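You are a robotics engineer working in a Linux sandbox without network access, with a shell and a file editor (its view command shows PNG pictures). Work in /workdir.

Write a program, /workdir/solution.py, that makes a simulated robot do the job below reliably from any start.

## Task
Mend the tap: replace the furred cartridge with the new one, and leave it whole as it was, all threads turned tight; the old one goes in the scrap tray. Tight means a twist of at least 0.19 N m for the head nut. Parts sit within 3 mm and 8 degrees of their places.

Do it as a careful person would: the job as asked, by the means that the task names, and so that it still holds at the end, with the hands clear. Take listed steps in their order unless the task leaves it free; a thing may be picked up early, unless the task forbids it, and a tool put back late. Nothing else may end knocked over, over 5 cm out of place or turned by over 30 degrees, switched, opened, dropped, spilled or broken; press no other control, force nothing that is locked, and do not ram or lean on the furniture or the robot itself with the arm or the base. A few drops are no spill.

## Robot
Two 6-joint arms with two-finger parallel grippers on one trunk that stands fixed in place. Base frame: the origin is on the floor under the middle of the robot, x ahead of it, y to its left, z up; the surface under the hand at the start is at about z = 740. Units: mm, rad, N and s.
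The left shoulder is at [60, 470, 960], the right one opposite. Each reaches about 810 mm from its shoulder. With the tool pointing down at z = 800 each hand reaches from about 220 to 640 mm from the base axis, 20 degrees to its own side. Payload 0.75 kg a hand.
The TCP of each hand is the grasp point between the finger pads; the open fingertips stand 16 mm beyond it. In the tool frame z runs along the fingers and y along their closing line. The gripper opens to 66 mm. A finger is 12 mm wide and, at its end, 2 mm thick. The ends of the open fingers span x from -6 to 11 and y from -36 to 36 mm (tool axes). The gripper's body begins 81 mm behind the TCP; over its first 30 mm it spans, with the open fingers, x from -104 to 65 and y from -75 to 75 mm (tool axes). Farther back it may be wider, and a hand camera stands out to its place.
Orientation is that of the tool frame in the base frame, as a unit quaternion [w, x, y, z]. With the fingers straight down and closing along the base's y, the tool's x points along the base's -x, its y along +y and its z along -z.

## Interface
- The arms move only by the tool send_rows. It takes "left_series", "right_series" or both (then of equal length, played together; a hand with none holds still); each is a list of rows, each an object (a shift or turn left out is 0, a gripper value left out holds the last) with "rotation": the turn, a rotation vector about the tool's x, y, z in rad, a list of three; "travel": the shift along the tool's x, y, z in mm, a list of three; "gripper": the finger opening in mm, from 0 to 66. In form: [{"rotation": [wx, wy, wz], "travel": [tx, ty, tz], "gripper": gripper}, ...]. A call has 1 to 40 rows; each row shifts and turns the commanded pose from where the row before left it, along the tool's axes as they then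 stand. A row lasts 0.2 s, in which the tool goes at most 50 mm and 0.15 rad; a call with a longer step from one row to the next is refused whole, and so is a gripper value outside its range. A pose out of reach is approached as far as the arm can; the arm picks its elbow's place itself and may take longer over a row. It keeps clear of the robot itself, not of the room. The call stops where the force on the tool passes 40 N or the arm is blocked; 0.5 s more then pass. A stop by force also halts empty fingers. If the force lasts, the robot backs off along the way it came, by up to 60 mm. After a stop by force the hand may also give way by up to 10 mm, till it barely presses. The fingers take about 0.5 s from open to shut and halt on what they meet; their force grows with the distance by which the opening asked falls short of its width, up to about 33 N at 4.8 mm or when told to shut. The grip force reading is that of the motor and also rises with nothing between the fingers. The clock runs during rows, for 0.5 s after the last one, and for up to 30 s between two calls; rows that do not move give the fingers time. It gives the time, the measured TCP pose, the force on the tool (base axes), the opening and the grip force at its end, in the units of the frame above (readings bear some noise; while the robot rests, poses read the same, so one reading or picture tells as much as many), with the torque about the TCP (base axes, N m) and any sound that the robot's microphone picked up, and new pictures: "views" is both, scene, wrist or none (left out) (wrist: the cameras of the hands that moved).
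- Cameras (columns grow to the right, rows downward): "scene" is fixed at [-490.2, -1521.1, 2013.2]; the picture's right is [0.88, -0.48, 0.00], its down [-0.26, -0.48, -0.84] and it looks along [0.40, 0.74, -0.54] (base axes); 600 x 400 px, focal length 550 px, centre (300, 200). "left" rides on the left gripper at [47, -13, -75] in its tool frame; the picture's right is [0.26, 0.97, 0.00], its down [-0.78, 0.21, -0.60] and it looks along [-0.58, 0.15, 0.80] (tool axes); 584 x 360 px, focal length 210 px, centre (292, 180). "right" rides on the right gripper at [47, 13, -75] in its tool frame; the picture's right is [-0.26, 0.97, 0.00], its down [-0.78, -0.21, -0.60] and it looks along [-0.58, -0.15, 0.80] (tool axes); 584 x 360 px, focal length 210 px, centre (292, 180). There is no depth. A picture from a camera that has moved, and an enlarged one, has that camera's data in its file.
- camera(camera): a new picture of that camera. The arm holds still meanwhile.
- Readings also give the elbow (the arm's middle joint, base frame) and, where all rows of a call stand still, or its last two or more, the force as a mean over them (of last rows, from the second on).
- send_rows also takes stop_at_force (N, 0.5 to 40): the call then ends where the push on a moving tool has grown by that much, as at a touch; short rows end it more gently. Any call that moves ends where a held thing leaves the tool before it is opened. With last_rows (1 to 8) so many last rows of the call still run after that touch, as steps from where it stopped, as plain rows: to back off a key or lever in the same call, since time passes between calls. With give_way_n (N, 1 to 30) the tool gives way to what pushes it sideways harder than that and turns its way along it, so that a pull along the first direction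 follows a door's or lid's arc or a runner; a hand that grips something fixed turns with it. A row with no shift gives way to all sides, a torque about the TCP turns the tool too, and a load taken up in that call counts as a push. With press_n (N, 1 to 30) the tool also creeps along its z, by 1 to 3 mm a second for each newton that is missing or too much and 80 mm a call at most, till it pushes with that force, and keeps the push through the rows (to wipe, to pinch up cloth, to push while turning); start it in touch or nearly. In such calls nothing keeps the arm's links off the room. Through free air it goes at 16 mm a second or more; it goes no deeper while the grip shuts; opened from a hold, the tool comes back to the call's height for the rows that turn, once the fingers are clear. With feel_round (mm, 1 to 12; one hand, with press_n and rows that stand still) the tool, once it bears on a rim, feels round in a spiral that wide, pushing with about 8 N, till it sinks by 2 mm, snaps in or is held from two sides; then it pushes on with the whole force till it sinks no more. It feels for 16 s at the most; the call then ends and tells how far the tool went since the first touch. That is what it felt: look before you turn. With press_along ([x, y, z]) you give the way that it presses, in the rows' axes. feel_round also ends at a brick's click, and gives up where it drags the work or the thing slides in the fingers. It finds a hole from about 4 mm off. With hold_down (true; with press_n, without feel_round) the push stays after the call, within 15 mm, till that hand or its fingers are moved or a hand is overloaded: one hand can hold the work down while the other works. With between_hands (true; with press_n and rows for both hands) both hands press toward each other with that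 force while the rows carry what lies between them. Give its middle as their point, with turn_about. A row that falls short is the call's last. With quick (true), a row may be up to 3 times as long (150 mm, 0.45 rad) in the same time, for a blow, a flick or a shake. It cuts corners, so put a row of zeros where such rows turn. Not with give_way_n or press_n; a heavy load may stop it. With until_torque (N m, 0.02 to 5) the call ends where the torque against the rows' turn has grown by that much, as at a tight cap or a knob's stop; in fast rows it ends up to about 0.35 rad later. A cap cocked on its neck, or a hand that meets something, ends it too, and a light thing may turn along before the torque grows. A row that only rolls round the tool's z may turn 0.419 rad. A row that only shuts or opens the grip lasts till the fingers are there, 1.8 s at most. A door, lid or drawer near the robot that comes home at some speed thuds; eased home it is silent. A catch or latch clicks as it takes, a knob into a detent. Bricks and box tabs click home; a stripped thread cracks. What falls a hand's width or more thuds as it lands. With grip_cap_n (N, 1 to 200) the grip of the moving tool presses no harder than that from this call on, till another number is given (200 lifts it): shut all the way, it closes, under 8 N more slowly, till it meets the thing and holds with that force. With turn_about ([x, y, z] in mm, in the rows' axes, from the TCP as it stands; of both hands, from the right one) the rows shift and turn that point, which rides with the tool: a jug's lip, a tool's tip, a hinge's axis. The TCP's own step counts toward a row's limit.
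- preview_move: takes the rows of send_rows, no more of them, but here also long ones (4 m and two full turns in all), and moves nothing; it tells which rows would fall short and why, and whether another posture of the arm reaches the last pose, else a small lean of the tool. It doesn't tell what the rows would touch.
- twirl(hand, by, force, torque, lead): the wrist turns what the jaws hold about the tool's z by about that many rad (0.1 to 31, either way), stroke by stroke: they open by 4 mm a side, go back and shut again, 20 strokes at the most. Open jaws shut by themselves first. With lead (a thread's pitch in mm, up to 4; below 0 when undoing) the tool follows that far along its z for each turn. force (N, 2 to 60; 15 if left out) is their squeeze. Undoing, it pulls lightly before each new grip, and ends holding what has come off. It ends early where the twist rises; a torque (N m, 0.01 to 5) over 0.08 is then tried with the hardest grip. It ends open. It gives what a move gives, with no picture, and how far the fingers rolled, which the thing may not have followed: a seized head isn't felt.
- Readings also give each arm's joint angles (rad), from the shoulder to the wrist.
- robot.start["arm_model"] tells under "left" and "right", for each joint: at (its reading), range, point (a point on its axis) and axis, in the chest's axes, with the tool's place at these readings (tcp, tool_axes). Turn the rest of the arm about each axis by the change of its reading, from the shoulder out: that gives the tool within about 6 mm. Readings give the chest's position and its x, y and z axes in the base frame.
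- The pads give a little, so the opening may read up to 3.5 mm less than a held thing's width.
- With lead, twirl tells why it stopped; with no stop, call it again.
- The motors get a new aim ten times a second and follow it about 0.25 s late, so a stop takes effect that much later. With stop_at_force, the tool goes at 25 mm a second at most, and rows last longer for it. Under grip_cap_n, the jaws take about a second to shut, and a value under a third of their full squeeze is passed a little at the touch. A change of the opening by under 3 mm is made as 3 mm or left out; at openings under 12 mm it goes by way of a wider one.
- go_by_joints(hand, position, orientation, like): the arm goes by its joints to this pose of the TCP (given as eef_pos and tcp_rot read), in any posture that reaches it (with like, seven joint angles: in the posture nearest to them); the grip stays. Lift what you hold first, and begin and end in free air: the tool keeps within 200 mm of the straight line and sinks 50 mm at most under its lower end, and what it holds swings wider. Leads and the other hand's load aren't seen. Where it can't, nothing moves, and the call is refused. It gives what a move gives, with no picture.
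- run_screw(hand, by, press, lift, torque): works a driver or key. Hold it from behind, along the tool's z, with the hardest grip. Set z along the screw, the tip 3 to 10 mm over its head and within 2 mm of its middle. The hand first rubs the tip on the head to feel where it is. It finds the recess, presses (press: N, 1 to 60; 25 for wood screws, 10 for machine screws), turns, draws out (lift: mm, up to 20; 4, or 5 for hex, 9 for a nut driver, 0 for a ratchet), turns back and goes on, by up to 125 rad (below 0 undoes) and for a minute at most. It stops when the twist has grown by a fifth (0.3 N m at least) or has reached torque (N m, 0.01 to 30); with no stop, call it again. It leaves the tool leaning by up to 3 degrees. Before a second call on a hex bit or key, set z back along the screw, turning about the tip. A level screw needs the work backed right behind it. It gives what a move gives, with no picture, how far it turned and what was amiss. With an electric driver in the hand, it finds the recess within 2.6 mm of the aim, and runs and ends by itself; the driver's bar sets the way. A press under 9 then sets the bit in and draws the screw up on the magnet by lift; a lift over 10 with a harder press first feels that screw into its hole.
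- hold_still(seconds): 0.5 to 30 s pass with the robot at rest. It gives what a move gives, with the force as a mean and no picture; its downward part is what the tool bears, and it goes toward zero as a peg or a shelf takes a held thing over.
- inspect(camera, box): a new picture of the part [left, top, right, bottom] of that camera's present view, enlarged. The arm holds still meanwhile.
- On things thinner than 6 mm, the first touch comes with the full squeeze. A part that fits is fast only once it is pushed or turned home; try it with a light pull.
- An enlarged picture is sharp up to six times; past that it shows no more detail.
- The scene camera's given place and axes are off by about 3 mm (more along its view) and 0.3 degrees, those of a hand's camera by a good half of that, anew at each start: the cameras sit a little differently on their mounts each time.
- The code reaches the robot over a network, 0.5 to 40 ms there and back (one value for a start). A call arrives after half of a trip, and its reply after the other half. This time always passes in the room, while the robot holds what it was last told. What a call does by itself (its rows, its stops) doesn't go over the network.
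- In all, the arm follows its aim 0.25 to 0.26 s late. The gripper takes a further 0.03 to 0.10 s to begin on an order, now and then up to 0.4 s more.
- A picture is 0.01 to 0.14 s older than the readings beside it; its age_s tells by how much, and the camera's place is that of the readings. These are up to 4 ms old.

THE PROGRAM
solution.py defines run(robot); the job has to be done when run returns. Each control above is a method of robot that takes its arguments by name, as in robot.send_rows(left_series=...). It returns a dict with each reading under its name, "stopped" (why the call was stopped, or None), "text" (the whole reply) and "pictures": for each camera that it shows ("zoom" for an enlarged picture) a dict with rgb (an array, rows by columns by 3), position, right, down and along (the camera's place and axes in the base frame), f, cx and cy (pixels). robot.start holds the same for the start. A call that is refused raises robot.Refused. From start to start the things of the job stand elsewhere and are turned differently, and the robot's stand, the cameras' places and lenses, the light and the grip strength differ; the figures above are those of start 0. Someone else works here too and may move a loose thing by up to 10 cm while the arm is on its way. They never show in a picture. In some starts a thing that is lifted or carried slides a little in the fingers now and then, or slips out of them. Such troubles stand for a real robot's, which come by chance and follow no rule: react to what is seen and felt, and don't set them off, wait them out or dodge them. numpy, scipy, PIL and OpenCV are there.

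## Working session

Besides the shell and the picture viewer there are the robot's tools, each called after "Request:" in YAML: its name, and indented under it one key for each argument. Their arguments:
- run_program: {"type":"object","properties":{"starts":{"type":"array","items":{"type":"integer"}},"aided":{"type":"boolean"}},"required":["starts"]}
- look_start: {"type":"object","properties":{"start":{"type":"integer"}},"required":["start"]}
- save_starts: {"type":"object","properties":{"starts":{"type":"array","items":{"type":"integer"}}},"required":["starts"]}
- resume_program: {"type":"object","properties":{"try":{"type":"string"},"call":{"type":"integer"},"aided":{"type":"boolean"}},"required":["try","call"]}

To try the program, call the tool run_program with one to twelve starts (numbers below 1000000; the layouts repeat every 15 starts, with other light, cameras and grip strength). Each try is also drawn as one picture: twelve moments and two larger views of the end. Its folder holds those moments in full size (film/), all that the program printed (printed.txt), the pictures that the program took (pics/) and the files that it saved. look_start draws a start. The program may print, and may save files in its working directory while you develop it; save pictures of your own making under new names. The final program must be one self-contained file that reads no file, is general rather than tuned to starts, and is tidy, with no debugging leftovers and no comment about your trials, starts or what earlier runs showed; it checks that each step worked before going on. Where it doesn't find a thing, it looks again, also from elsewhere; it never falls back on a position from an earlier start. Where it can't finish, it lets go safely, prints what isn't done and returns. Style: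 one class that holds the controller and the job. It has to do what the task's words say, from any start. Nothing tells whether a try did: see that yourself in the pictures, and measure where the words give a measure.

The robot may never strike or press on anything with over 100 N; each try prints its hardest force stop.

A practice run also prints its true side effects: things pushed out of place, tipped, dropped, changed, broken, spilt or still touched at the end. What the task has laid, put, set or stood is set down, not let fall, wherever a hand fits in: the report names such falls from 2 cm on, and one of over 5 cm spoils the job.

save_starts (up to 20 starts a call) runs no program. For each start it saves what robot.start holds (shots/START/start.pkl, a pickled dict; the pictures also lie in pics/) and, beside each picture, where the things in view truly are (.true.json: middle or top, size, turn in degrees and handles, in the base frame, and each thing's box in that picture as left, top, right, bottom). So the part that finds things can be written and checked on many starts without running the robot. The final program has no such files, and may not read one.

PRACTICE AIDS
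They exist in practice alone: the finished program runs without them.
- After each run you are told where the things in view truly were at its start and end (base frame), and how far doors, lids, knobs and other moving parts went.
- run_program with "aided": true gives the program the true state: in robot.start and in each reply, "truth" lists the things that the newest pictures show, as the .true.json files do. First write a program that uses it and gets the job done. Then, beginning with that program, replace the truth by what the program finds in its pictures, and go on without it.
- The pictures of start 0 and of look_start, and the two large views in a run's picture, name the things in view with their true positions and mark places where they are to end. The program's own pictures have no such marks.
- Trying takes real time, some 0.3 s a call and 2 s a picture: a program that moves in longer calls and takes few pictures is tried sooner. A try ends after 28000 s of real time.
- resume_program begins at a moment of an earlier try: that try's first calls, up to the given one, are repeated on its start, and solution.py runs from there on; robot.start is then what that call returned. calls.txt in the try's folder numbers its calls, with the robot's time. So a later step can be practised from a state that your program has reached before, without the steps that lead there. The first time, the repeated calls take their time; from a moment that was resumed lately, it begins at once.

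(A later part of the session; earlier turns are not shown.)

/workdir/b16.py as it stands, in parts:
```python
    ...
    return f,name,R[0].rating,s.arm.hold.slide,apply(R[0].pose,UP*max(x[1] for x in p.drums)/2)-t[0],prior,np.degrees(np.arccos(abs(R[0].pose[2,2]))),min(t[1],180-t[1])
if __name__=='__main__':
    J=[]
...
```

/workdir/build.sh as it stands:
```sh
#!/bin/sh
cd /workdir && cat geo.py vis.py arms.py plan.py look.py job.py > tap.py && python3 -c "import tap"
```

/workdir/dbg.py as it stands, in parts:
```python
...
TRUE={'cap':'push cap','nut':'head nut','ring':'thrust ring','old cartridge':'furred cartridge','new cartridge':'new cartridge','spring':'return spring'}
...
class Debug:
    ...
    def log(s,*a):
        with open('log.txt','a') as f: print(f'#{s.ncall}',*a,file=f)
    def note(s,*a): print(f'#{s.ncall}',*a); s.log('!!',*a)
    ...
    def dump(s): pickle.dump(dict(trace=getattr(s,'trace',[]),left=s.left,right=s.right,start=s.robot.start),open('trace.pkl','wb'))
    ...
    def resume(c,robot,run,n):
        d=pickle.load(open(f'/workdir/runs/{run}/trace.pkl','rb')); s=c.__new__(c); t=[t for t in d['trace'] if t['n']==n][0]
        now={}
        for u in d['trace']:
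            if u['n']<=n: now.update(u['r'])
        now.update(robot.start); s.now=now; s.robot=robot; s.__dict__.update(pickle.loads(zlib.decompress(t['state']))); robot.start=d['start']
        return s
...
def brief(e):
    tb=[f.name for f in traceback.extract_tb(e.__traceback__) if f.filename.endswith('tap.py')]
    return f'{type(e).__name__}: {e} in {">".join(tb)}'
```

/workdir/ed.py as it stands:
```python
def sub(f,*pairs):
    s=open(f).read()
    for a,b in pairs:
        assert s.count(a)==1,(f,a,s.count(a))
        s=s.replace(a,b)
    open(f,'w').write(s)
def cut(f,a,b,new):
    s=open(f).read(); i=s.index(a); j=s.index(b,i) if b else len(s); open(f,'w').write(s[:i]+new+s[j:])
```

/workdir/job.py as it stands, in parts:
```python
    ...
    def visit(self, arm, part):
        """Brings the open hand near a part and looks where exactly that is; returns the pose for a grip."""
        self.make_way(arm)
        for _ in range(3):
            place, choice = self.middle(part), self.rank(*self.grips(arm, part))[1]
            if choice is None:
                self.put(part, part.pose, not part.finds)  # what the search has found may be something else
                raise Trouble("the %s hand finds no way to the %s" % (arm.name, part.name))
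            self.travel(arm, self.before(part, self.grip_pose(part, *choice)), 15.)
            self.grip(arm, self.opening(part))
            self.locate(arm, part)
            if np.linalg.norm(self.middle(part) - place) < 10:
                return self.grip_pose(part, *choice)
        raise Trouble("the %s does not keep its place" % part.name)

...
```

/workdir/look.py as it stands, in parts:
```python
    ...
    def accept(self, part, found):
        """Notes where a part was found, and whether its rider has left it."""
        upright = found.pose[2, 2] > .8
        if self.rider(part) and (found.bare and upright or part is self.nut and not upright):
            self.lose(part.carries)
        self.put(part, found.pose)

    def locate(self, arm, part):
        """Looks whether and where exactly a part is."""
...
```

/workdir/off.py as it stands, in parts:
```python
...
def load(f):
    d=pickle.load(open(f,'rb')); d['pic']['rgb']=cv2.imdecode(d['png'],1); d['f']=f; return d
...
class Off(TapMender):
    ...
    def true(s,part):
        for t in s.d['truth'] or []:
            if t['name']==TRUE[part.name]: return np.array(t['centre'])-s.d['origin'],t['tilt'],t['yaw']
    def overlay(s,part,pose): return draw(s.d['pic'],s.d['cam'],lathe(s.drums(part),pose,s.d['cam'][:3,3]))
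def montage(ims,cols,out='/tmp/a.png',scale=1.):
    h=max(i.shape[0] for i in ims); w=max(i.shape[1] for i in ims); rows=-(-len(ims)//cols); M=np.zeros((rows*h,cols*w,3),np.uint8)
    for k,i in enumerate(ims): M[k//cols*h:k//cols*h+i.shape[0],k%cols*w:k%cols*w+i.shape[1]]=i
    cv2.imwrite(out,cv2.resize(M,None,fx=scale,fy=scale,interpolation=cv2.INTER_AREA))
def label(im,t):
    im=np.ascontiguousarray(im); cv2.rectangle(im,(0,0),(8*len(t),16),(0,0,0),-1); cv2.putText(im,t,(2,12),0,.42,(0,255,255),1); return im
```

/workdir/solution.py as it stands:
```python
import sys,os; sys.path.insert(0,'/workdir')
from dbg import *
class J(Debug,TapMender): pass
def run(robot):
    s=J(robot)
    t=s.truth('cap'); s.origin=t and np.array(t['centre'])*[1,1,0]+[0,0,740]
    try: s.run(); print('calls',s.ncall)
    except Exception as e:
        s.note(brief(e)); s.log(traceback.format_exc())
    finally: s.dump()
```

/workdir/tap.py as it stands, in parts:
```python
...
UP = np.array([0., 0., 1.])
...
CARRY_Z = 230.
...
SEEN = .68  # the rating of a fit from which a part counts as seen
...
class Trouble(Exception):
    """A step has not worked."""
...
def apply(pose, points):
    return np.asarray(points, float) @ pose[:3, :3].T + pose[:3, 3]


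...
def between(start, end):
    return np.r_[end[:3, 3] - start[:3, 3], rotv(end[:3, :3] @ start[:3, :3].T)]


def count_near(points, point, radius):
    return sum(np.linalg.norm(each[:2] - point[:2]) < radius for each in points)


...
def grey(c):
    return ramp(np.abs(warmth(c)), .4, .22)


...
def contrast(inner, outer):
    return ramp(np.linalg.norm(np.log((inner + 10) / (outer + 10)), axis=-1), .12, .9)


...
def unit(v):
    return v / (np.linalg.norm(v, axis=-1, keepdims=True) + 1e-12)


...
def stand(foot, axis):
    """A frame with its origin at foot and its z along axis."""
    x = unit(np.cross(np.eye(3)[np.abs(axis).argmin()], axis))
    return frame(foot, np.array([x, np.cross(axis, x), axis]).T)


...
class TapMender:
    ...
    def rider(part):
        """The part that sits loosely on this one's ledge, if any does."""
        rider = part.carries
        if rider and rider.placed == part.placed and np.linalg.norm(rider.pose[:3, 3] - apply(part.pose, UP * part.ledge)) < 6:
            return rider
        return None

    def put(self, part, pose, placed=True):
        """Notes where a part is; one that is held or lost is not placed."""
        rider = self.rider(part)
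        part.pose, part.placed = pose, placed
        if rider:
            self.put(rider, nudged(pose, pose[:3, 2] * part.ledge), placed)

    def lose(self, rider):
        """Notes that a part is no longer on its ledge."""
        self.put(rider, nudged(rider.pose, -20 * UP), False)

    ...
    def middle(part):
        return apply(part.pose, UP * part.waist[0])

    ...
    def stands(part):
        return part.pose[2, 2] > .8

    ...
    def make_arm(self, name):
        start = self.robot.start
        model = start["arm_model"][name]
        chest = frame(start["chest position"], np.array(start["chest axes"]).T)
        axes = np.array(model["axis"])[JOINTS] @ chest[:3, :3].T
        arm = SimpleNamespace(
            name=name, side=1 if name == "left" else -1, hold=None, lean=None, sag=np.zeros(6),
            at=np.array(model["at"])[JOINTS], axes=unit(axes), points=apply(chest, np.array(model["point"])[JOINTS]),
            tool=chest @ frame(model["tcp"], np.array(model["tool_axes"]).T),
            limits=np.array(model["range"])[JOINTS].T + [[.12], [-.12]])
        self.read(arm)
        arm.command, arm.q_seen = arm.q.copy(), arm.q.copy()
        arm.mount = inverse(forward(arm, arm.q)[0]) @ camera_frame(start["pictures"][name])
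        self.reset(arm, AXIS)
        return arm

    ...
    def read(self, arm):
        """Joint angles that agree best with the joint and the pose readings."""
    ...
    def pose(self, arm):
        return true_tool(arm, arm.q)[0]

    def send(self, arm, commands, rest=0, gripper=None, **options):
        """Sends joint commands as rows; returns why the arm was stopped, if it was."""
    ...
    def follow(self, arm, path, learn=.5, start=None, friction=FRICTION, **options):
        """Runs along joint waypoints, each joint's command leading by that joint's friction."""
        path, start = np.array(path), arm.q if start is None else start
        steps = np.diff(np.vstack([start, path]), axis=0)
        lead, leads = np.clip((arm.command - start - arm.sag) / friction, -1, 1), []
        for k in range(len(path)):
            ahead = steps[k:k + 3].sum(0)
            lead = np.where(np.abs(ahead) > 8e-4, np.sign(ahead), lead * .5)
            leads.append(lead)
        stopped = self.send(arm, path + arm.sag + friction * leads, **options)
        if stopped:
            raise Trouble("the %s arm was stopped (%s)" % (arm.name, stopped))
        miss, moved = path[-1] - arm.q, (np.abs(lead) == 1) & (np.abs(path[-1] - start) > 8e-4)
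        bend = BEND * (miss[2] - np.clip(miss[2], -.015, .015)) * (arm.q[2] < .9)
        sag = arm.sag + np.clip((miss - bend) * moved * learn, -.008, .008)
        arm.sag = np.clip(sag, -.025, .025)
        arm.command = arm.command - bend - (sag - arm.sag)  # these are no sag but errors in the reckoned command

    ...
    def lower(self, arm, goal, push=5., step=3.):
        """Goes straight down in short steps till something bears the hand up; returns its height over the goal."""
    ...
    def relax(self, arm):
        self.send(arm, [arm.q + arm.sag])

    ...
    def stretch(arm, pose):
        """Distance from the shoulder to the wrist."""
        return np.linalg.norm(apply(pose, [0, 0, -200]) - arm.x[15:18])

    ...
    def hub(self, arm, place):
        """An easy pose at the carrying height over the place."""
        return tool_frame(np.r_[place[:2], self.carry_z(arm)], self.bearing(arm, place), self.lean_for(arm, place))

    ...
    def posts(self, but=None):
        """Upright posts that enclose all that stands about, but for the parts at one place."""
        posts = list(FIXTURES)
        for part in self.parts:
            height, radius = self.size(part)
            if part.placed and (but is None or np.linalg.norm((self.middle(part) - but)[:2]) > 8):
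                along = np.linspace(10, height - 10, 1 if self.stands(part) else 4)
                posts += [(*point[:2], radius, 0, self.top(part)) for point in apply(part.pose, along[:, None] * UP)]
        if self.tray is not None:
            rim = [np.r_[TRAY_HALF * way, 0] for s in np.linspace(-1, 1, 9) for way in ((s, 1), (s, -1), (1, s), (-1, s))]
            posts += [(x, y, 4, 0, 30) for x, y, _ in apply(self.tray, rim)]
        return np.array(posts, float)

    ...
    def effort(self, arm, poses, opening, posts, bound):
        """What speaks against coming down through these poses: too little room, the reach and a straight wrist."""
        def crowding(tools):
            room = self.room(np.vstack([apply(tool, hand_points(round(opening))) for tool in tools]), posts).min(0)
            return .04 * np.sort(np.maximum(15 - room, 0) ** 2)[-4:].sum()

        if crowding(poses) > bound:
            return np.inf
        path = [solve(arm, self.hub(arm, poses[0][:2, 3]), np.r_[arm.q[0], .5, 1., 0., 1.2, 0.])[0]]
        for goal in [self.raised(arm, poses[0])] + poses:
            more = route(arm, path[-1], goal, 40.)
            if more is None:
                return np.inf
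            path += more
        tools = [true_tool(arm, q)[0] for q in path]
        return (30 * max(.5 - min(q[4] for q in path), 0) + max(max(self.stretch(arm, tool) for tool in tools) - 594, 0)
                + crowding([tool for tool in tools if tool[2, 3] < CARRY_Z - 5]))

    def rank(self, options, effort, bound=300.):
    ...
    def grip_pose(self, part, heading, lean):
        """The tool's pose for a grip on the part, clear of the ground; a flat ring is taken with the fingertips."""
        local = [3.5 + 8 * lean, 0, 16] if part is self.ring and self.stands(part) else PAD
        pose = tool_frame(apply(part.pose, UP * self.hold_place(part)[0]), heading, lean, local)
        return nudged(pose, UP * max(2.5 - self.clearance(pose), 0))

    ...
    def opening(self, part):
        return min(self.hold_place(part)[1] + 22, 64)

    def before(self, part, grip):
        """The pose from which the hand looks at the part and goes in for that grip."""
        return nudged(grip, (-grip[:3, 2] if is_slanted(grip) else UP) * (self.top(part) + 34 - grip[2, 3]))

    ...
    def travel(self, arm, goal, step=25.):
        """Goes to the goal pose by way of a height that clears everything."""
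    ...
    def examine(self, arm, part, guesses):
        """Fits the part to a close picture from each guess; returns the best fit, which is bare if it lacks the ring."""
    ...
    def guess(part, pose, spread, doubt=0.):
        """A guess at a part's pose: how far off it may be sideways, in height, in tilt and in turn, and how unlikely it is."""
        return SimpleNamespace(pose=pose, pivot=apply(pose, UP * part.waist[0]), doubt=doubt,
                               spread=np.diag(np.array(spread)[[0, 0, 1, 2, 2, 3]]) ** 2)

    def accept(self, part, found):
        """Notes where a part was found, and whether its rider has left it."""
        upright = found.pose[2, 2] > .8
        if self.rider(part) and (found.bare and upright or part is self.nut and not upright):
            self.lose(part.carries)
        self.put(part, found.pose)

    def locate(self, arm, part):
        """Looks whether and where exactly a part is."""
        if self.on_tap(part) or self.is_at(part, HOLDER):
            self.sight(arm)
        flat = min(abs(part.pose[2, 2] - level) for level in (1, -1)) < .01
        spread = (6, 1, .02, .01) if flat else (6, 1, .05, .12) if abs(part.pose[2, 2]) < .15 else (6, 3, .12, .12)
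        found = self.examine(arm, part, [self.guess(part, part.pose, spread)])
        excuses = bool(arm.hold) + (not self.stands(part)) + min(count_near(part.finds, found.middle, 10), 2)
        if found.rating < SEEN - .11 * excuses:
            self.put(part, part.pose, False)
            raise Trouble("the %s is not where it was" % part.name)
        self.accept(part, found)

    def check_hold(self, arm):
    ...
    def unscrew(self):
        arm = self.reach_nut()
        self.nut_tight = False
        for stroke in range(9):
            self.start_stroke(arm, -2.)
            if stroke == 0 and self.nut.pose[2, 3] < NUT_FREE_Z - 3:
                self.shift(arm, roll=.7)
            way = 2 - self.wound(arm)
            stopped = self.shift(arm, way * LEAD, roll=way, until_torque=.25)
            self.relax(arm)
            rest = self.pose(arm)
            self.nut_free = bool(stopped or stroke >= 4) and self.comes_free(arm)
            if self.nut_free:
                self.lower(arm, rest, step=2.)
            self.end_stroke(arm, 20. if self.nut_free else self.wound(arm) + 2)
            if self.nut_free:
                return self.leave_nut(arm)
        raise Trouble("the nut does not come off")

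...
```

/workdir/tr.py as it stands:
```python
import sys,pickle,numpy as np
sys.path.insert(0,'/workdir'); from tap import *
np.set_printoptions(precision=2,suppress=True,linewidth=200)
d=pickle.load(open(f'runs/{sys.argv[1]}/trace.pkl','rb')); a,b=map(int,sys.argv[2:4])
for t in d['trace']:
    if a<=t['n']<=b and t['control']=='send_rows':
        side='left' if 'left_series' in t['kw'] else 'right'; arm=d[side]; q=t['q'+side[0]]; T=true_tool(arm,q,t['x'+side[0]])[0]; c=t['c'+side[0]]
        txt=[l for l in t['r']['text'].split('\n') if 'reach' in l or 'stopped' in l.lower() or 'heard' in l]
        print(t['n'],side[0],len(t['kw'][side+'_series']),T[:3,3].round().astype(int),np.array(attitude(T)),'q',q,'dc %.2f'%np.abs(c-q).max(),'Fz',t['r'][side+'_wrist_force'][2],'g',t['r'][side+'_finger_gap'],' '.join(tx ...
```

```bash
cd /workdir; cp tap.py old/tap_043.py; python3 - <<'E'
from ed import *
sub('plan.py',("np.linalg.norm((self.middle(part) - but)[:2]) > 8","np.linalg.norm((self.middle(part) - but)[:2]) > 12"),
('''        """What speaks against coming down through these poses: too little room, the reach and a straight wrist."""''',
 '''        """What speaks against coming down through these poses: little room, the reach, a straight wrist, an earlier stop."""'''),
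("""        return (30 * max(.5 - min(q[4] for q in path), 0) + max(max(self.stretch(arm, tool) for tool in tools) - 594, 0)
                + crowding([tool for tool in tools if tool[2, 3] < CARRY_Z - 5]))
""","""        barred = sum(any(np.linalg.norm(between(tool, pose) / np.repeat([50, .35], 3)) < 1 for tool in tools) for pose in arm.barred)
        return (30 * max(.5 - min(q[4] for q in path), 0) + max(max(self.stretch(arm, tool) for tool in tools) - 594, 0)
                + crowding([tool for tool in tools if tool[2, 3] < CARRY_Z - 5]) + 80 * barred)
"""))
sub('arms.py',("hold=None, lean=None, sag=np.zeros(6),","hold=None, lean=None, sag=np.zeros(6), barred=[],"),
("""        if stopped:
            raise Trouble("the %s arm was stopped (%s)" % (arm.name, stopped))
""","""        if stopped == "out of reach":  # this pose is avoided from now on, and left the way it was come to
            arm.barred.append(self.pose(arm))
            self.send(arm, [np.vstack([start] * 3 + [path])[np.abs(path - arm.q).sum(1).argmin()] + arm.sag])
        if stopped:
            raise Trouble("the %s arm was stopped (%s)" % (arm.name, stopped))
"""))
sub('job.py',("""            if self.nut_free:
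                self.lower(arm, rest, step=2.)
""","""            if self.nut_free:
                self.relax(arm)
                self.lower(arm, rest, step=2.)
"""))
sub('look.py',("""        if found.rating < SEEN - .11 * excuses:
            self.put(part, part.pose, False)
            raise Trouble("the %s is not where it was" % part.name)
        self.accept(part, found)
""","""        if found.rating >= SEEN - .11 * excuses:
            self.accept(part, found)
        elif self.stands(part) or count_near(part.finds, self.middle(part), 10) < 2:  # from its end a lying part shows badly
            self.put(part, part.pose, False)
            raise Trouble("the %s is not where it was" % part.name)
"""))
E
./build.sh; awk '{n=substr($1,2)+0} n>=540' runs/042_start171/log.txt | grep -v "find_\|sight\|   w=" | cut -c1-200
```

```text
#543 !! FOUND nut [ 35. -81.  20.] [-9.  4.  0.] (array([ 36., -81.,  21.]), 90)
#543 ==== put_on nut t=823
#547 at_nut r=1.13 step=[ 0.9  1.3 -0. ] [ 1.  1. -1.] at [ 39. -81.  20.] ax [-9.  4.  1.]
#559 lower -1(-1,-1|2) -4(-2,-1|1) -6(-1,-1|1) -6(-0,-0|2) -6(0,0|4) -6(0,0|6) -> -6.3
#566 Trouble: the nut lay too close to other things in put_on>fetch>take>drag_clear
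#566 ==== recover  t=872
#571 ==== search nut t=880
#599 !! FOUND nut [  2. -87.  21.] [-10.  -1.  -1.] (array([  2., -94.,  21.]), 90)
#599 ==== put_on nut t=951
#603 !! at_nut r=0.41 step=[ 9.  -5.1 -1.2] [ 0. -1.  5.] at [ 15. -92.  20.] ax [-10.  -2.  -1.]
#603 Trouble: the nut is not where it was in put_on>fetch>take>visit>locate
#603 ==== recover  t=979
#608 ==== search nut t=987
#635 !! FOUND nut [  2. -91.  20.] [-10.  -2.  -0.] (array([  2., -94.,  21.]), 90)
#635 ==== put_on nut t=1028
#639 !! at_nut r=0.00 step=[ 6.2 -8.5 -0.1] [-0.  2. -8.] at [ 12. -99.  20.] ax [-10.  -0.   0.]
#639 Trouble: the nut is not where it was in put_on>fetch>take>visit>locate
#639 ==== recover  t=1052
#644 ==== search nut t=1060
#662 !! FOUND nut [  8. -86.  22.] [10.  2. -0.] (array([  2., -94.,  21.]), 90)
#662 ==== put_on nut t=1090
#666 !! at_nut r=0.36 step=[ 7.6 -5.7  0.6] [-1.  2.  5.] at [ 12. -92.  22.] ax [10.  3. -1.]
#681 lower 1(-0,1|4) 0(1,3|3) -2(1,1|4) -5(1,1|3) -6(1,1|4) -9(1,1|4) -> -8.6
#688 Trouble: the nut lay too close to other things in put_on>fetch>take>drag_clear
#688 ==== recover  t=1132
#693 ==== search nut t=1140
#710 !! FOUND nut [  -3. -133.   19.] [-10.  -1.  -1.] (array([  -5., -136.,   21.]), 90)
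#710 ==== put_on nut t=1169
#714 at_nut r=1.19 step=[ 3.6 -0.7 -1. ] [ 0. -2.  1.] at [   4. -133.   19.] ax [-10.  -1.  -1.]
#736 lower 0(-1,0|3) -0(2,3|3) -3(2,3|4) -5(2,3|4) -5(2,3|6) -4(3,4|10) -> -4.4
#746 t=1229 close nut r p=[  -2.5 -133.6   17.3] Fz=0.1 Tz=0.1 gap=41.2 q=[0.8, 0.63, 1.89, -1.22, 0.43, -1.4]
#748 held_nut r=1.53 step=[-1.9  0.6 -3.2] [ 0. -4. -0.] at [ -33. -141.   67.] ax [-10.  -1.  -0.]
#752 held_nut r=1.44 step=[ 0.1 -0.3 -0.4] [ 0. -0. -0.] at [ -88. -211.   57.] ax [-1. 10.  0.]
#759 lower 7(-1,-1|2) 6(3,2|2) 4(3,2|2) 1(3,2|1) -1(2,2|4) -2(2,2|8) -> -2.3
#759 t=1254 let go nut r p=[ -87.4 -209.5   16. ] Fz=7.7 Tz=0.0 gap=40.9 q=[0.83, 0.71, 1.68, -0.44, 1.23, -0.58]
#767 at_nut r=1.22 step=[-0.5 -1.7 -2.6] [-3. -1.  1.] at [ -88. -214.   19.] ax [-1. 10. -1.]
#770 at_nut r=1.27 step=[ 0.6 -0.6 -0.9] [-2. -0. -0.] at [ -88. -215.   18.] ax [-1. 10. -1.]
#785 lower 1(-0,1|3) -0(0,2|2) -1(1,2|3) -5(0,2|6) -5(1,2|7) -5(1,2|12) -> -4.9
#792 t=1290 close nut r p=[ -88.3 -208.9   15.3] Fz=0.3 Tz=0.03 gap=40.6 q=[0.84, 0.73, 1.67, -0.46, 1.26, -0.59]
#794 held_nut r=1.56 step=[-1.5  0.3 -3.1] [-0. -4.  0.] at [ -92. -182.   70.] ax [-1. 10. -0.]
#798 held_nut r=1.56 step=[-0.1  0.1 -0. ] [ 0. -0. -0.] at [ -87. -211.   56.] ax [-0. 10.  0.]
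#806 lower 9(-0,1|2) 7(2,4|1) 5(2,3|2) 1(2,4|2) -1(3,4|2) -1(3,4|10) -> -1.4
#806 t=1310 let go nut r p=[ -86.6 -207.6   15.8] Fz=9.7 Tz=-0.11 gap=40.6 q=[0.83, 0.72, 1.68, -0.44, 1.23, -0.57]
#814 !! at_nut r=0.00 step=[ -4.9 -10.6  -0.2] [ 2.  0. 11.] at [ -92. -222.   21.] ax [-2. 10.  0.]
#814 Trouble: the nut is not where it was in put_on>fetch>set_aside>set_down>visit>locate
#814 ==== recover  t=1328
#819 ==== search nut t=1336
#828 !! FOUND nut [ -88. -207.   20.] [-1. 10.  0.] (array([ -88., -208.,   21.]), 90)
#828 ==== put_on nut t=1346
#832 !! at_nut r=0.00 step=[ -7.8 -14.5   0.5] [3. 0. 1.] at [ -96. -225.   20.] ax [-1. 10.  1.]
#832 Trouble: the nut is not where it was in put_on>fetch>take>visit>locate
#832 ==== recover  t=1373
#837 ==== search nut t=1381
#854 !! FOUND nut [ -88. -208.   20.] [-1. 10.  0.] (array([ -88., -208.,   21.]), 90)
#854 ==== put_on nut t=1411
#858 at_nut r=1.12 step=[-0.8 -2.5 -1.4] [-7. -0. -0.] at [ -89. -214.   19.] ax [-0. 10. -1.]
#873 lower 1(-0,2|4) -0(2,5|3) -2(2,6|3) -4(2,5|2) -4(2,4|7) -4(2,5|10) -> -4.1
#880 t=1457 close nut r p=[ -89.2 -207.5   18.2] Fz=-0.4 Tz=-0.02 gap=41.2 q=[0.84, 0.73, 1.66, -0.45, 1.28, -0.58]
#882 held_nut r=1.36 step=[-1.6 -0.1 -4.5] [-0. -1.  0.] at [ -91. -181.   69.] ax [-0. 10. -1.]
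#886 held_nut r=1.50 step=[-0.1 -0.4 -0.2] [-0. -1.  0.] at [ -85. -212.   57.] ax [-0. 10.  0.]
#893 lower 6(-0,-1|2) 3(-0,-0|2) 2(3,3|2) -0(3,4|3) -1(4,4|7) -2(4,4|11) -> -1.9
#893 t=1477 let go nut r p=[ -87.  -207.9   16.4] Fz=10.8 Tz=-0.2 gap=40.9 q=[0.82, 0.68, 1.72, -0.42, 1.17, -0.59]
#901 !! at_nut r=0.00 step=[ -1.2 -12.8   1.1] [ 3. -0. -3.] at [ -88. -224.   23.] ax [ 0. 10.  1.]
#901 Trouble: the nut is not where it was in put_on>fetch>set_aside>set_down>visit>locate
#901 ==== recover  t=1496
#906 ==== withdraw left t=1504
#906 ==== withdraw right t=1504
```

```bash
cd /workdir; cat > b17.py <<'E'
from off import *
from multiprocessing import Pool
def job(f):
    d=load(f); s=Off(d); p=s.part[f[-7:-4]]; t=s.true(p); p.sought=0
    for q in s.parts: q.finds=[]
    R=[]
    for seed in (0,1):
        s.chance=np.random.default_rng(seed)
        spread=(6, 1, .05, .12) if abs(p.pose[2, 2]) < .15 else (6, 3, .12, .12)
        r=s.examine(s.arm,p,[s.guess(p,p.pose,spread)]); h=max(x[1] for x in p.drums)/2
        R.append((r.rating,np.linalg.norm(apply(r.pose,UP*h)-t[0])))
    view=unit(d['cam'][:3,3]-s.middle(p))@p.pose[:3,2]
    return f,R,np.linalg.norm(apply(p.pose,UP*h)-t[0]),view,label(s.overlay(p,r.pose),f'{f[5:-4].replace("/shots/"," ")} {R[1][0]:.2f} {R[1][1]:.0f}')
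if __name__=='__main__':
    F=[]
    for f in sorted(glob.glob('runs/*/shots/*at_nut.pkl')+glob.glob('runs/*/shots/*at_cap.pkl')):
        if f[5:8]<'029': continue
        d=pickle.load(open(f,'rb')); name={'nut':'nut','cap':'cap'}[f[-7:-4]]
        t=[t for t in d['truth'] or [] if t['name']==TRUE[name]]
        if t and 70<t[0]['tilt']<110 and abs(d['parts'][name][0][2,2])<.3: F.append(f)
    R=Pool(2).map(job,F)
    for r in R: print(r[0][5:-4].replace('/shots/',' '),'prior err %.0f view %.2f'%r[2:4],' '.join('r=%.2f e=%.0f'%x for x in r[1]))
    ims=[r[4] for r in R if min(x[0] for x in r[1])<.7 or max(x[1] for x in r[1])>6]
    if ims: montage(ims[:9],3)
E
python3 b17.py
```

```text
031_start0 0473_at_cap prior err 1 view -0.34 r=1.21 e=2 r=1.21 e=2
031_start0 0498_at_cap prior err 2 view -0.25 r=1.26 e=2 r=1.26 e=2
031_start0 0520_at_cap prior err 2 view -0.28 r=1.26 e=2 r=1.27 e=2
031_start0 0579_at_cap prior err 4 view 0.29 r=1.25 e=1 r=1.25 e=1
031_start0 0582_at_cap prior err 1 view 0.27 r=1.21 e=1 r=1.21 e=1
031_start1 0385_at_nut prior err 160 view 0.90 r=0.00 e=155 r=0.00 e=157
032_start1 0336_at_nut prior err 2 view -0.40 r=1.25 e=3 r=1.39 e=3
032_start1 0384_at_nut prior err 2 view 0.30 r=1.18 e=2 r=0.81 e=2
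032_start1 0387_at_nut prior err 2 view 0.22 r=1.31 e=4 r=1.33 e=4
033_start6 0863_at_cap prior err 1 view 0.45 r=1.44 e=1 r=1.44 e=1
033_start6 0923_at_cap prior err 4 view -0.93 r=0.94 e=5 r=0.95 e=4
033_start6 0926_at_cap prior err 5 view -0.93 r=0.94 e=5 r=0.82 e=5
034_start10 1517_at_nut prior err 443 view -0.38 r=0.00 e=448 r=0.00 e=437
035_start8 0500_at_nut prior err 3 view 0.33 r=1.05 e=4 r=1.11 e=4
035_start8 1012_at_cap prior err 1 view -0.26 r=1.21 e=2 r=1.23 e=2
035_start8 1057_at_cap prior err 1 view 0.92 r=1.46 e=1 r=1.46 e=1
035_start8 1060_at_cap prior err 1 view 0.92 r=1.50 e=1 r=1.49 e=1
036_start2 0573_at_nut prior err 6 view -0.92 r=0.82 e=2 r=0.96 e=3
036_start2 0576_at_nut prior err 2 view -0.96 r=0.81 e=2 r=1.05 e=2
036_start2 0659_at_nut prior err 4 view 0.92 r=0.96 e=10 r=0.99 e=10
036_start2 0662_at_nut prior err 10 view 0.90 r=0.76 e=8 r=1.13 e=10
036_start2 0665_at_nut prior err 8 view 0.91 r=1.07 e=8 r=1.06 e=8
042_start171 0547_at_nut prior err 2 view -0.40 r=1.17 e=2 r=1.17 e=2
042_start171 0603_at_nut prior err 7 view 0.88 r=0.32 e=6 r=0.35 e=9
042_start171 0639_at_nut prior err 3 view 0.91 r=0.40 e=11 r=0.41 e=12
042_start171 0666_at_nut prior err 10 view -0.91 r=0.30 e=14 r=0.34 e=13
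042_start171 0714_at_nut prior err 4 view 0.21 r=1.19 e=6 r=1.19 e=6
042_start171 0767_at_nut prior err 1 view 0.30 r=1.20 e=3 r=1.07 e=4
042_start171 0770_at_nut prior err 3 view 0.22 r=1.28 e=4 r=1.29 e=4
042_start171 0814_at_nut prior err 1 view 0.92 r=0.00 e=13 r=0.00 e=17
042_start171 0832_at_nut prior err 2 view 0.93 r=0.00 e=10 r=0.00 e=11
042_start171 0858_at_nut prior err 1 view 0.30 r=1.10 e=4 r=1.15 e=3
042_start171 0901_at_nut prior err 1 view 0.93 r=0.00 e=12 r=0.00 e=12
```

View /tmp/a.png

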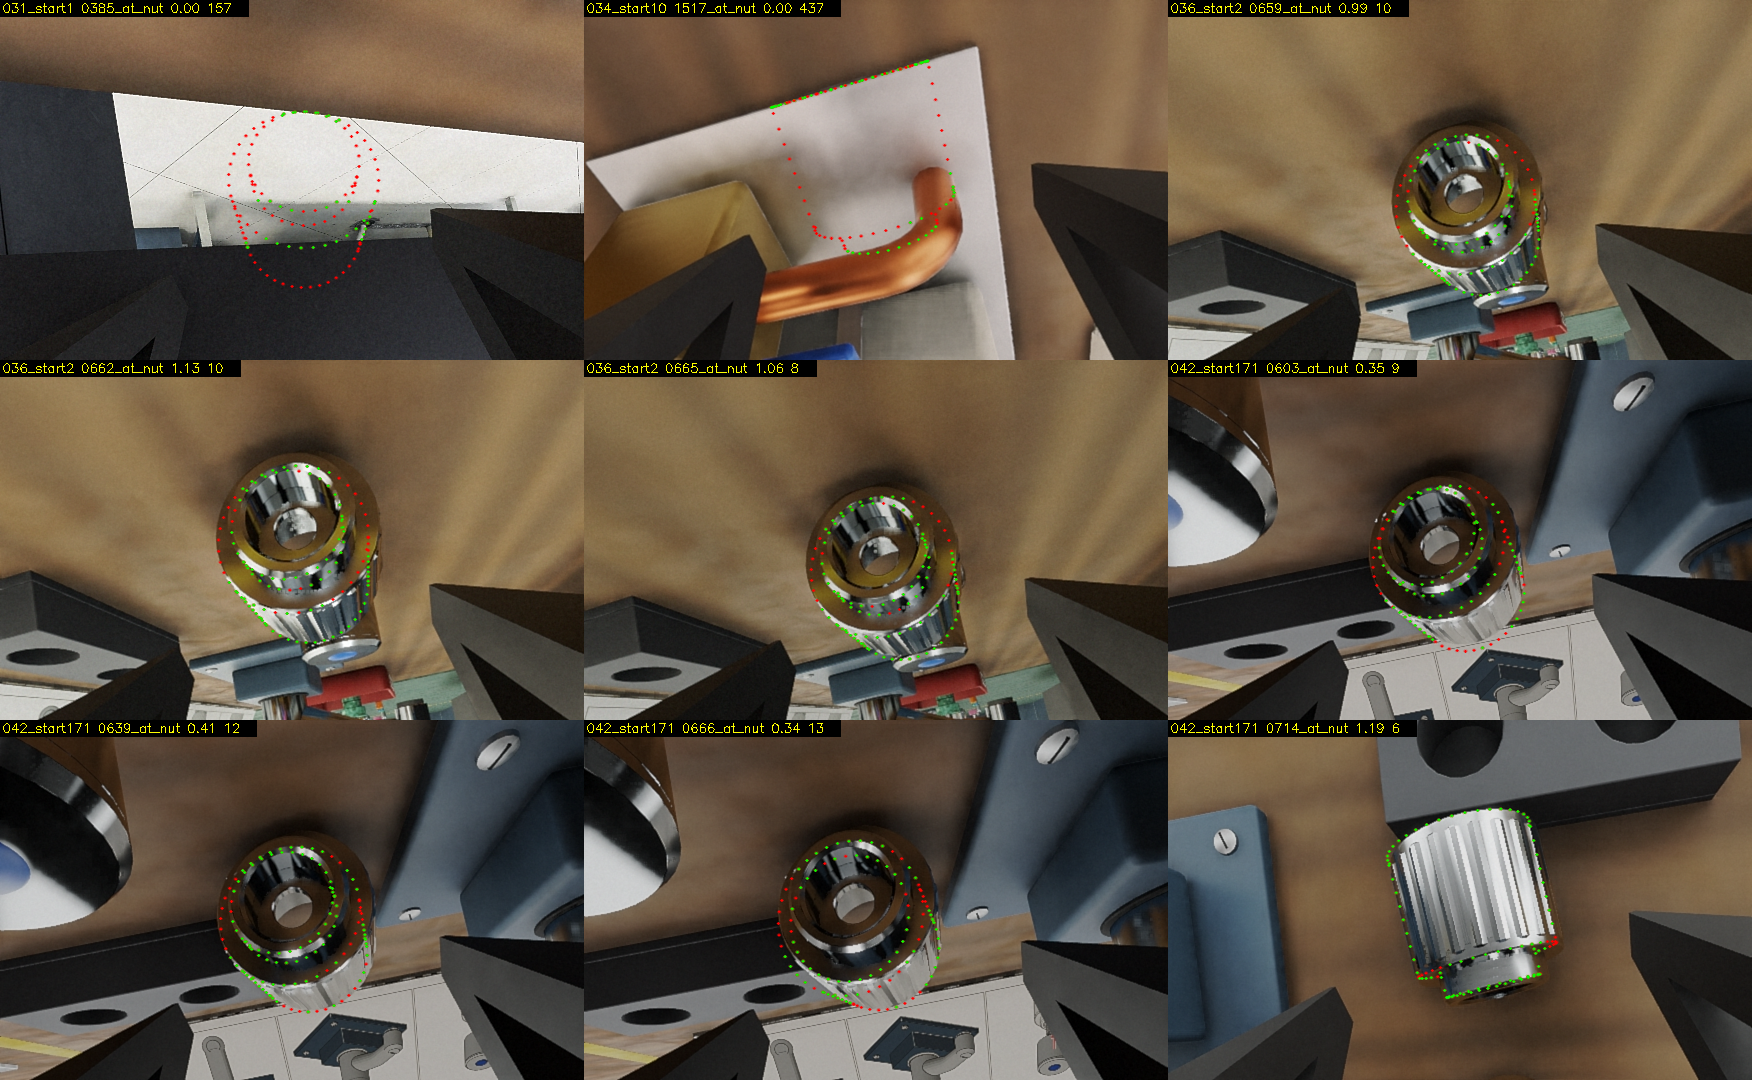

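```bash
cd /workdir; cat > b18.py <<'E'
import sys,tap
v=sys.argv[1]
if 'a' in v: tap.NUT.append((43.3,43.3,11.2,None,"any"))
if 'b' in v:
    tap.NUT.append((43.3,43.3,11.2,None,"pocket")); tap.EDGES['pocket']=lambda i,o: tap.contrast(i,o)*(.3+.7*tap.grey(i))
if 's' in v: tap.NUT[0]=(.5, 35.5, 21.5, "steel", "steel")
if 'n' in v: tap.NUT[0]=(.5, 35.5, 21.5, "steel", "any")
exec(open('b17.py').read())
E
for v in a b bn; do echo == $v; python3 b18.py $v | grep nut | grep -v "0385\|1517" | awk '{printf "%s:%s %s %s %s %s %s | ", substr($2,1,4),$7,$8,$9,$10,$11,""} END{print ""}' | fold -w 200; done
```

```text
== a
0336:-0.40 r=1.25 e=3 r=1.39 e=3  | 0384:0.30 r=1.19 e=2 r=1.19 e=3  | 0387:0.22 r=1.34 e=4 r=1.33 e=4  | 0500:0.33 r=1.21 e=4 r=1.13 e=4  | 0573:-0.92 r=0.82 e=2 r=0.96 e=3  | 0576:-0.96 r=0.81 e=2 r
=1.05 e=2  | 0659:0.92 r=1.00 e=9 r=0.93 e=10  | 0662:0.90 r=1.07 e=9 r=0.89 e=8  | 0665:0.91 r=1.15 e=7 r=1.04 e=7  | 0547:-0.40 r=1.17 e=2 r=1.17 e=2  | 0603:0.88 r=0.39 e=10 r=0.36 e=9  | 0639:0.91
 r=0.42 e=11 r=0.38 e=13  | 0666:-0.91 r=0.30 e=14 r=0.34 e=13  | 0714:0.21 r=1.24 e=7 r=1.26 e=6  | 0767:0.30 r=1.21 e=4 r=0.00 e=3  | 0770:0.22 r=1.32 e=4 r=1.34 e=4  | 0814:0.92 r=0.00 e=13 r=0.00 
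e=14  | 0832:0.93 r=0.00 e=11 r=0.00 e=15  | 0858:0.30 r=1.14 e=4 r=1.16 e=4  | 0901:0.93 r=0.00 e=13 r=0.00 e=12  | 
== b
0336:-0.40 r=1.25 e=3 r=1.39 e=3  | 0384:0.30 r=1.17 e=3 r=1.26 e=3  | 0387:0.22 r=1.43 e=4 r=1.43 e=4  | 0500:0.33 r=1.26 e=4 r=1.25 e=4  | 0573:-0.92 r=0.82 e=2 r=0.96 e=3  | 0576:-0.96 r=0.81 e=2 r
=1.05 e=2  | 0659:0.92 r=0.93 e=11 r=0.85 e=11  | 0662:0.90 r=0.88 e=10 r=0.88 e=10  | 0665:0.91 r=1.05 e=8 r=0.92 e=11  | 0547:-0.40 r=1.17 e=2 r=1.17 e=2  | 0603:0.88 r=0.40 e=9 r=0.42 e=9  | 0639:0
.91 r=0.41 e=12 r=0.40 e=11  | 0666:-0.91 r=0.30 e=14 r=0.34 e=13  | 0714:0.21 r=1.33 e=6 r=1.34 e=6  | 0767:0.30 r=1.28 e=4 r=1.25 e=4  | 0770:0.22 r=1.41 e=4 r=1.26 e=4  | 0814:0.92 r=0.33 e=12 r=0.
38 e=13  | 0832:0.93 r=0.47 e=10 r=0.62 e=11  | 0858:0.30 r=1.32 e=4 r=1.31 e=4  | 0901:0.93 r=0.35 e=17 r=0.44 e=9  | 
== bn
0336:-0.40 r=1.63 e=4 r=1.63 e=4  | 0384:0.30 r=1.43 e=4 r=1.43 e=4  | 0387:0.22 r=1.64 e=4 r=1.63 e=4  | 0500:0.33 r=1.47 e=5 r=1.49 e=4  | 0573:-0.92 r=1.25 e=2 r=1.01 e=5  | 0576:-0.96 r=1.19 e=2 r
=1.19 e=2  | 0659:0.92 r=1.32 e=3 r=1.32 e=3  | 0662:0.90 r=1.00 e=4 r=1.12 e=4  | 0665:0.91 r=1.39 e=2 r=1.37 e=2  | 0547:-0.40 r=1.52 e=3 r=1.52 e=3  | 0603:0.88 r=0.77 e=2 r=0.65 e=3  | 0639:0.91 r
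=0.71 e=3 r=0.57 e=2  | 0666:-0.91 r=0.37 e=14 r=0.36 e=14  | 0714:0.21 r=1.50 e=6 r=1.53 e=6  | 0767:0.30 r=1.47 e=4 r=1.49 e=4  | 0770:0.22 r=1.61 e=4 r=1.62 e=4  | 0814:0.92 r=0.49 e=17 r=0.53 e=16
  | 0832:0.93 r=0.65 e=16 r=0.61 e=10  | 0858:0.30 r=1.52 e=4 r=1.51 e=4  | 0901:0.93 r=0.52 e=20 r=0.59 e=8  | 
```

```bash
cd /workdir; python3 - <<'E'
from ed import *
sub('look.py',("""        if found.rating >= SEEN - .11 * excuses:
            self.accept(part, found)
        elif self.stands(part) or count_near(part.finds, self.middle(part), 10) < 2:  # from its end a lying part shows badly
            self.put(part, part.pose, False)
            raise Trouble("the %s is not where it was" % part.name)
""","""        if found.rating < SEEN - .11 * excuses:
            self.put(part, part.pose, False)
            raise Trouble("the %s is not where it was" % part.name)
        self.accept(part, found)
"""),
("""        upright = found.pose[2, 2] > .8
        if self.rider(part) and (found.bare and upright or part is self.nut and not upright):
            self.lose(part.carries)
        self.put(part, found.pose)
""","""        upright, level = found.pose[2, 2] > .8, unit(found.pose[:3, 2] * [1, 1, 0])
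        if self.rider(part) and (found.bare and upright or part is self.nut and not upright):
            self.lose(part.carries)
        lies_flat = -.2 < found.pose[2, 2] < 0
        self.put(part, stand(found.middle - level * part.waist[0], level) if lies_flat else found.pose)
"""))
sub('job.py',("""            self.travel(arm, self.before(part, self.grip_pose(part, *choice)), 15.)
            self.grip(arm, self.opening(part))
            self.locate(arm, part)
            if np.linalg.norm(self.middle(part) - place) < 10:
                return self.grip_pose(part, *choice)
""","""            end_on = part is self.nut and choice[1] > .7  # its end only mirrors the table, so it is looked at from above
            self.travel(arm, self.hub(arm, place) if end_on else self.before(part, self.grip_pose(part, *choice)), 15.)
            self.grip(arm, self.opening(part))
            self.locate(arm, part)
            if np.linalg.norm(self.middle(part) - place) < 10:
                grip = self.grip_pose(part, *choice)
                if end_on:
                    self.travel(arm, self.before(part, grip), 15.)
                return grip
"""))
E
./build.sh; cat > sol_res.py <<'E'
import sys,os; sys.path.insert(0,'/workdir')
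from dbg import *
RUN,N,LIMIT=json.load(open('/workdir/res.json'))
class J(Debug,TapMender):
    def attempt(s,a):
        if s.ncall>N+LIMIT: raise RuntimeError('enough')
        super().attempt(a)
def run(robot):
    s=J.resume(robot,RUN,N)
    for a in s.arms: a.__dict__.setdefault('barred',[])
    try: s.run(); print('calls',s.ncall)
    except Exception as e:
        s.note(brief(e)); s.log(traceback.format_exc())
    finally: s.dump()
E
cp sol_res.py solution.py; echo '["042_start171",571,330]' > res.json
```

```text
(no output)
```

Request:
resume_program:
  try: "042_start171"
  call: 571
  aided: true

```text
start 171: the program ran to its end; ended at 1429 s after 360 calls; force stops 1, the hardest at 64 N; side effects: none; picture: runs/044_start171/film.png
truly, at the start (base frame, mm): new cartridge middle [496.0, -175.0, 789.0], turned -90.0 degrees; head nut middle [446.0, -40.0, 871.0], turned -90.0 degrees; push cap middle [446.0, -40.0, 904.0], turned -90.0 degrees; scrap top [481.0, 167.0, 744.0], turned -98.0 degrees; scrap tray middle [481.0, 167.0, 755.0], turned -98.0 degrees; blue connector middle [448.0, -424.0, 748.0], turned -90.0 degrees; blue tube middle [320.0, -460.0, 743.0]; blue connector middle [448.0, -496.0, 748.0], turned -90.0 degrees; leaflet middle [705.0, -52.0, 873.0], turned -89.0 degrees
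truly, at the end (base frame, mm): new cartridge middle [446.0, -40.0, 871.0], turned -76.0 degrees; return spring middle [810.0, -347.0, 749.0], turned -80.0 degrees; head nut middle [446.0, -40.0, 872.0], turned 23.0 degrees; push cap middle [374.0, -177.0, 758.0], turned -98.0 degrees; furred cartridge middle [484.0, 164.0, 789.0], turned -72.0 degrees; scrap top [481.0, 167.0, 744.0], turned -98.0 degrees; scrap tray middle [481.0, 167.0, 755.0], turned -98.0 degrees; blue tube middle [320.0, -460.0, 743.0]; blue connector middle [448.0, -424.0, 748.0], turned -90.0 degrees; blue connector middle [448.0, -496.0, 748.0], turned -90.0 degrees; pink connector middle [448.0, -554.0, 748.0], turned -90.0 degrees
#595 FOUND nut [  3. -87.  22.] [-10.  -1.   0.] (array([  2., -94.,  21.]), 90)
#607 held_nut r=0.84 step=[-13.6  -0.5  -2.5] [-1.  2. -0.] at [-23. -99.  51.] ax [-10.  -2.   0.]
#611 slide nut -6
#931 spring is not to be seen | search
#931 RuntimeError: enough in run
```

```bash
cd /workdir; awk '{n=substr($1,2)+0} n<=700' runs/044_start171/log.txt | grep -v "find_\|sight" | awk '!/   w=/ || p {print} {p=/at_nut|held_nut/}' | cut -c1-220 | head -40; grep STOP runs/044_start171/log.txt; python3 tr.py 044_start171 596 612 200
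```

```text
#571 ==== recover  t=880
#576 ==== search nut t=886
#595 !! FOUND nut [  3. -87.  22.] [-10.  -1.   0.] (array([  2., -94.,  21.]), 90)
#595 ==== put_on nut t=914
#598 at_nut r=1.25 step=[ 0.  -4.8 -1.5] [ 1. -4.  2.] at [  7. -91.  20.] ax [-10.  -2.  -1.]
#598       w=0.56 sh=0.24 su=2.2 guess [  6.7 -86.7  21.7] gap=66.0  true [  2. -94.  21.] tilt 90
#605 t=947 close nut r p=[  4.2 -91.4  26.4] Fz=-0.9 Tz=-0.01 gap=43.6 q=[0.91, 0.71, 1.85, -1.72, 0.6, 2.27]
#607 !! held_nut r=0.84 step=[-13.6  -0.5  -2.5] [-1.  2. -0.] at [-23. -99.  51.] ax [-10.  -2.   0.]
#607       w=0.51 sh=0.24 su=3.4 guess [-29.3 -99.2  51.2] gap=43.6  true [ -34. -102.   52.] tilt 90
#611 held_nut r=1.30 step=[ 4.  -0.1 -4.7] [-0. -2. -0.] at [ -68. -212.   61.] ax [-0. -1. 10.]
#611       w=0.76 sh=0.54 su=2.1 guess [ -68.5 -211.9   61.1] gap=43.2  true [ -69. -213.   65.] tilt 9
#611 !! slide nut -6
#618 lower 7(-1,-0|2) 5(3,3|2) 3(3,3|2) 0(2,3|2) -0(3,3|6) -3(3,4|8) -> -3.2
#618 t=967 let go nut r p=[ -64.7 -206.    20.2] Fz=7.9 Tz=-0.01 gap=43.2 q=[0.71, 0.84, 1.4, -0.23, 1.5, -0.33]
#626 at_nut r=1.18 step=[-0.9 -0.2 -0.1] [-1.  0. -0.] at [ -68. -211.   17.] ax [ 0.  0. 10.]
#626       w=0.58 sh=0.60 su=0.8 guess [ -67.  -211.2   17.5] gap=63.4  true [ -68. -211.   21.] tilt 0
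#629 at_nut r=1.17 step=[ 0. -0.  0.] [-0.  0.  0.] at [ -68. -211.   17.] ax [ 0.  0. 10.]
#629       w=0.57 sh=0.60 su=0.3 guess [ -67.8 -211.4   17.4] gap=63.4  true [ -68. -211.   21.] tilt 0
#633 t=988 close nut r p=[ -64.4 -208.4   26.5] Fz=0.0 Tz=0.02 gap=43.2 q=[0.54, 0.45, 2.06, 0.21, 0.51, -0.79]
#635 held_nut r=0.99 step=[-0.6 -0.2  0.8] [-1. -1.  0.] at [ -64. -211.  100.] ax [-0. -0. 10.]
#635       w=0.58 sh=0.41 su=1.1 guess [ -63.  -208.9  103.5] gap=43.2  true [ -64. -211.  104.] tilt 1
#640 held_nut r=0.82 step=[-0.5  0.4  2.1] [-0.  0.  0.] at [  1.  -1. 198.] ax [ 0.  0. 10.]
#640       w=0.50 sh=0.33 su=0.9 guess [  1.6  -0.2 203.4] gap=43.2  true [  2.  -2. 202.] tilt 1
#666 lower 17(1,-0|3) 12(2,-0|1) 8(2,-0|2) 5(1,-0|1) 1(1,-1|2) -2(0,0|8) -> -1.6
#666 t=1021 let go nut r p=[  1.9   1.9 145.5] Fz=7.9 Tz=0.03 gap=43.2 q=[0.84, 0.77, 0.98, -0.02, 1.24, -0.04]
#673 at_nut r=1.13 step=[-0.5 -0.6  0.8] [-0.  1. -0.] at [ -0.  -1. 136.] ax [ 0.  0. 10.]
#673       w=0.55 sh=0.58 su=1.0 guess [  0.    0.  135.5] gap=63.4  true [  0.   0. 139.] tilt 0
#673 ==== tighten  t=1026
#677 at_nut r=1.16 step=[-0.2  0.  -0. ] [ 0.  0. -0.] at [ -1.  -1. 136.] ax [ 0.  0. 10.]
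#677       w=0.58 sh=0.57 su=0.1 guess [ -0.5  -0.6 136.3] gap=63.4  true [  0.   0. 139.] tilt 0
#687 t=1047 stroke r p=[ -0.7   1.9 140.2] Fz=0.6 Tz=0.09 gap=41.9 q=[0.84, 1.01, 0.53, -0.02, 1.64, 1.96]
#697 t=1063 stroke r p=[  0.1   0.4 139.9] Fz=0.0 Tz=0.08 gap=41.2 q=[0.84, 0.99, 0.56, -0.02, 1.63, 1.96]
  File "solution.py", line 11, in run
    try: s.run(); print('calls',s.ncall)
         ~~~~~^^
  File "/workdir/tap.py", line 1667, in run
    self.attempt(action)
    ~~~~~~~~~~~~^^^^^^^^
  File "solution.py", line 6, in attempt
    if s.ncall>N+LIMIT: raise RuntimeError('enough')
#728 STOP stopped in row 16 (right hand): the torque grew by the amount asked; the commanded pose is
#740 STOP stopped in row 1 (right hand): the held thing left the tool; the commanded pose is now the
#751 STOP stopped in row 15 (right hand): the force on the tool passed its limit at 64 N (the readin
596 r 9 [  6 -85 231] [ 0.71 -0.  ] q [ 0.72  0.66  0.87 -0.02  1.66 -0.04] dc 0.01 Fz -2.3 g 66.0 
597 r 1 [  6 -85 231] [ 0.71 -0.  ] q [ 0.72  0.66  0.87 -0.02  1.66 -0.04] dc 0.01 Fz -1.8 g 66.0 
599 r 3 [-33 -98 229] [0.74 0.  ] q [ 0.75  0.49  1.18 -0.01  1.52 -0.03] dc 0.01 Fz 0.8 g 66.0 
600 r 15 [-28 -98  59] [0.12 0.87] q [ 0.97  0.58  1.98 -1.68  0.65  2.28] dc 0.01 Fz 2.4 g 66.0 
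601 r 8 [ 10 -89  29] [0.13 0.86] q [ 0.9   0.71  1.84 -1.74  0.6   2.28] dc 0.02 Fz 3.8 g 66.0 
602 r 1 [  6 -92  26] [0.14 0.86] q [ 0.9   0.71  1.85 -1.75  0.6   2.28] dc 0.03 Fz -6.4 g 66.0 
603 r 1 [  4 -92  26] [0.12 0.85] q [ 0.91  0.71  1.85 -1.72  0.6   2.28] dc 0.02 Fz -4.3 g 66.0 
604 r 1 [  4 -92  26] [0.12 0.85] q [ 0.91  0.71  1.85 -1.72  0.6   2.27] dc 0.01 Fz -1.1 g 66.0 
605 r 1 [  4 -91  26] [0.12 0.85] q [ 0.91  0.71  1.85 -1.72  0.6   2.27] dc 0.01 Fz -0.9 g 43.6 
606 r 11 [-32 -99  57] [0.14 0.85] q [ 0.97  0.57  1.99 -1.68  0.64  2.26] dc 0.03 Fz -7.1 g 43.6 
608 r 15 [-33 -96 231] [0.75 0.02] q [ 0.75  0.48  1.19 -0.01  1.5  -0.05] dc 0.03 Fz -3.2 g 43.2 
609 r 8 [ -68 -209  230] [0.6  0.01] q [ 0.6   0.15  1.69 -0.01  1.34 -0.04] dc 0.02 Fz -1.4 g 43.2 
610 r 14 [ -66 -207   64] [ 1.08 -0.59] q [ 0.71  0.75  1.41 -0.22  1.58 -0.35] dc 0.02 Fz 0.5 g 43.2 
612 r 5 [ -69 -210   34] [ 1.09 -0.6 ] q [ 0.71  0.81  1.41 -0.23  1.53 -0.34] dc 0.01 Fz 1.8 g 43.2 
```

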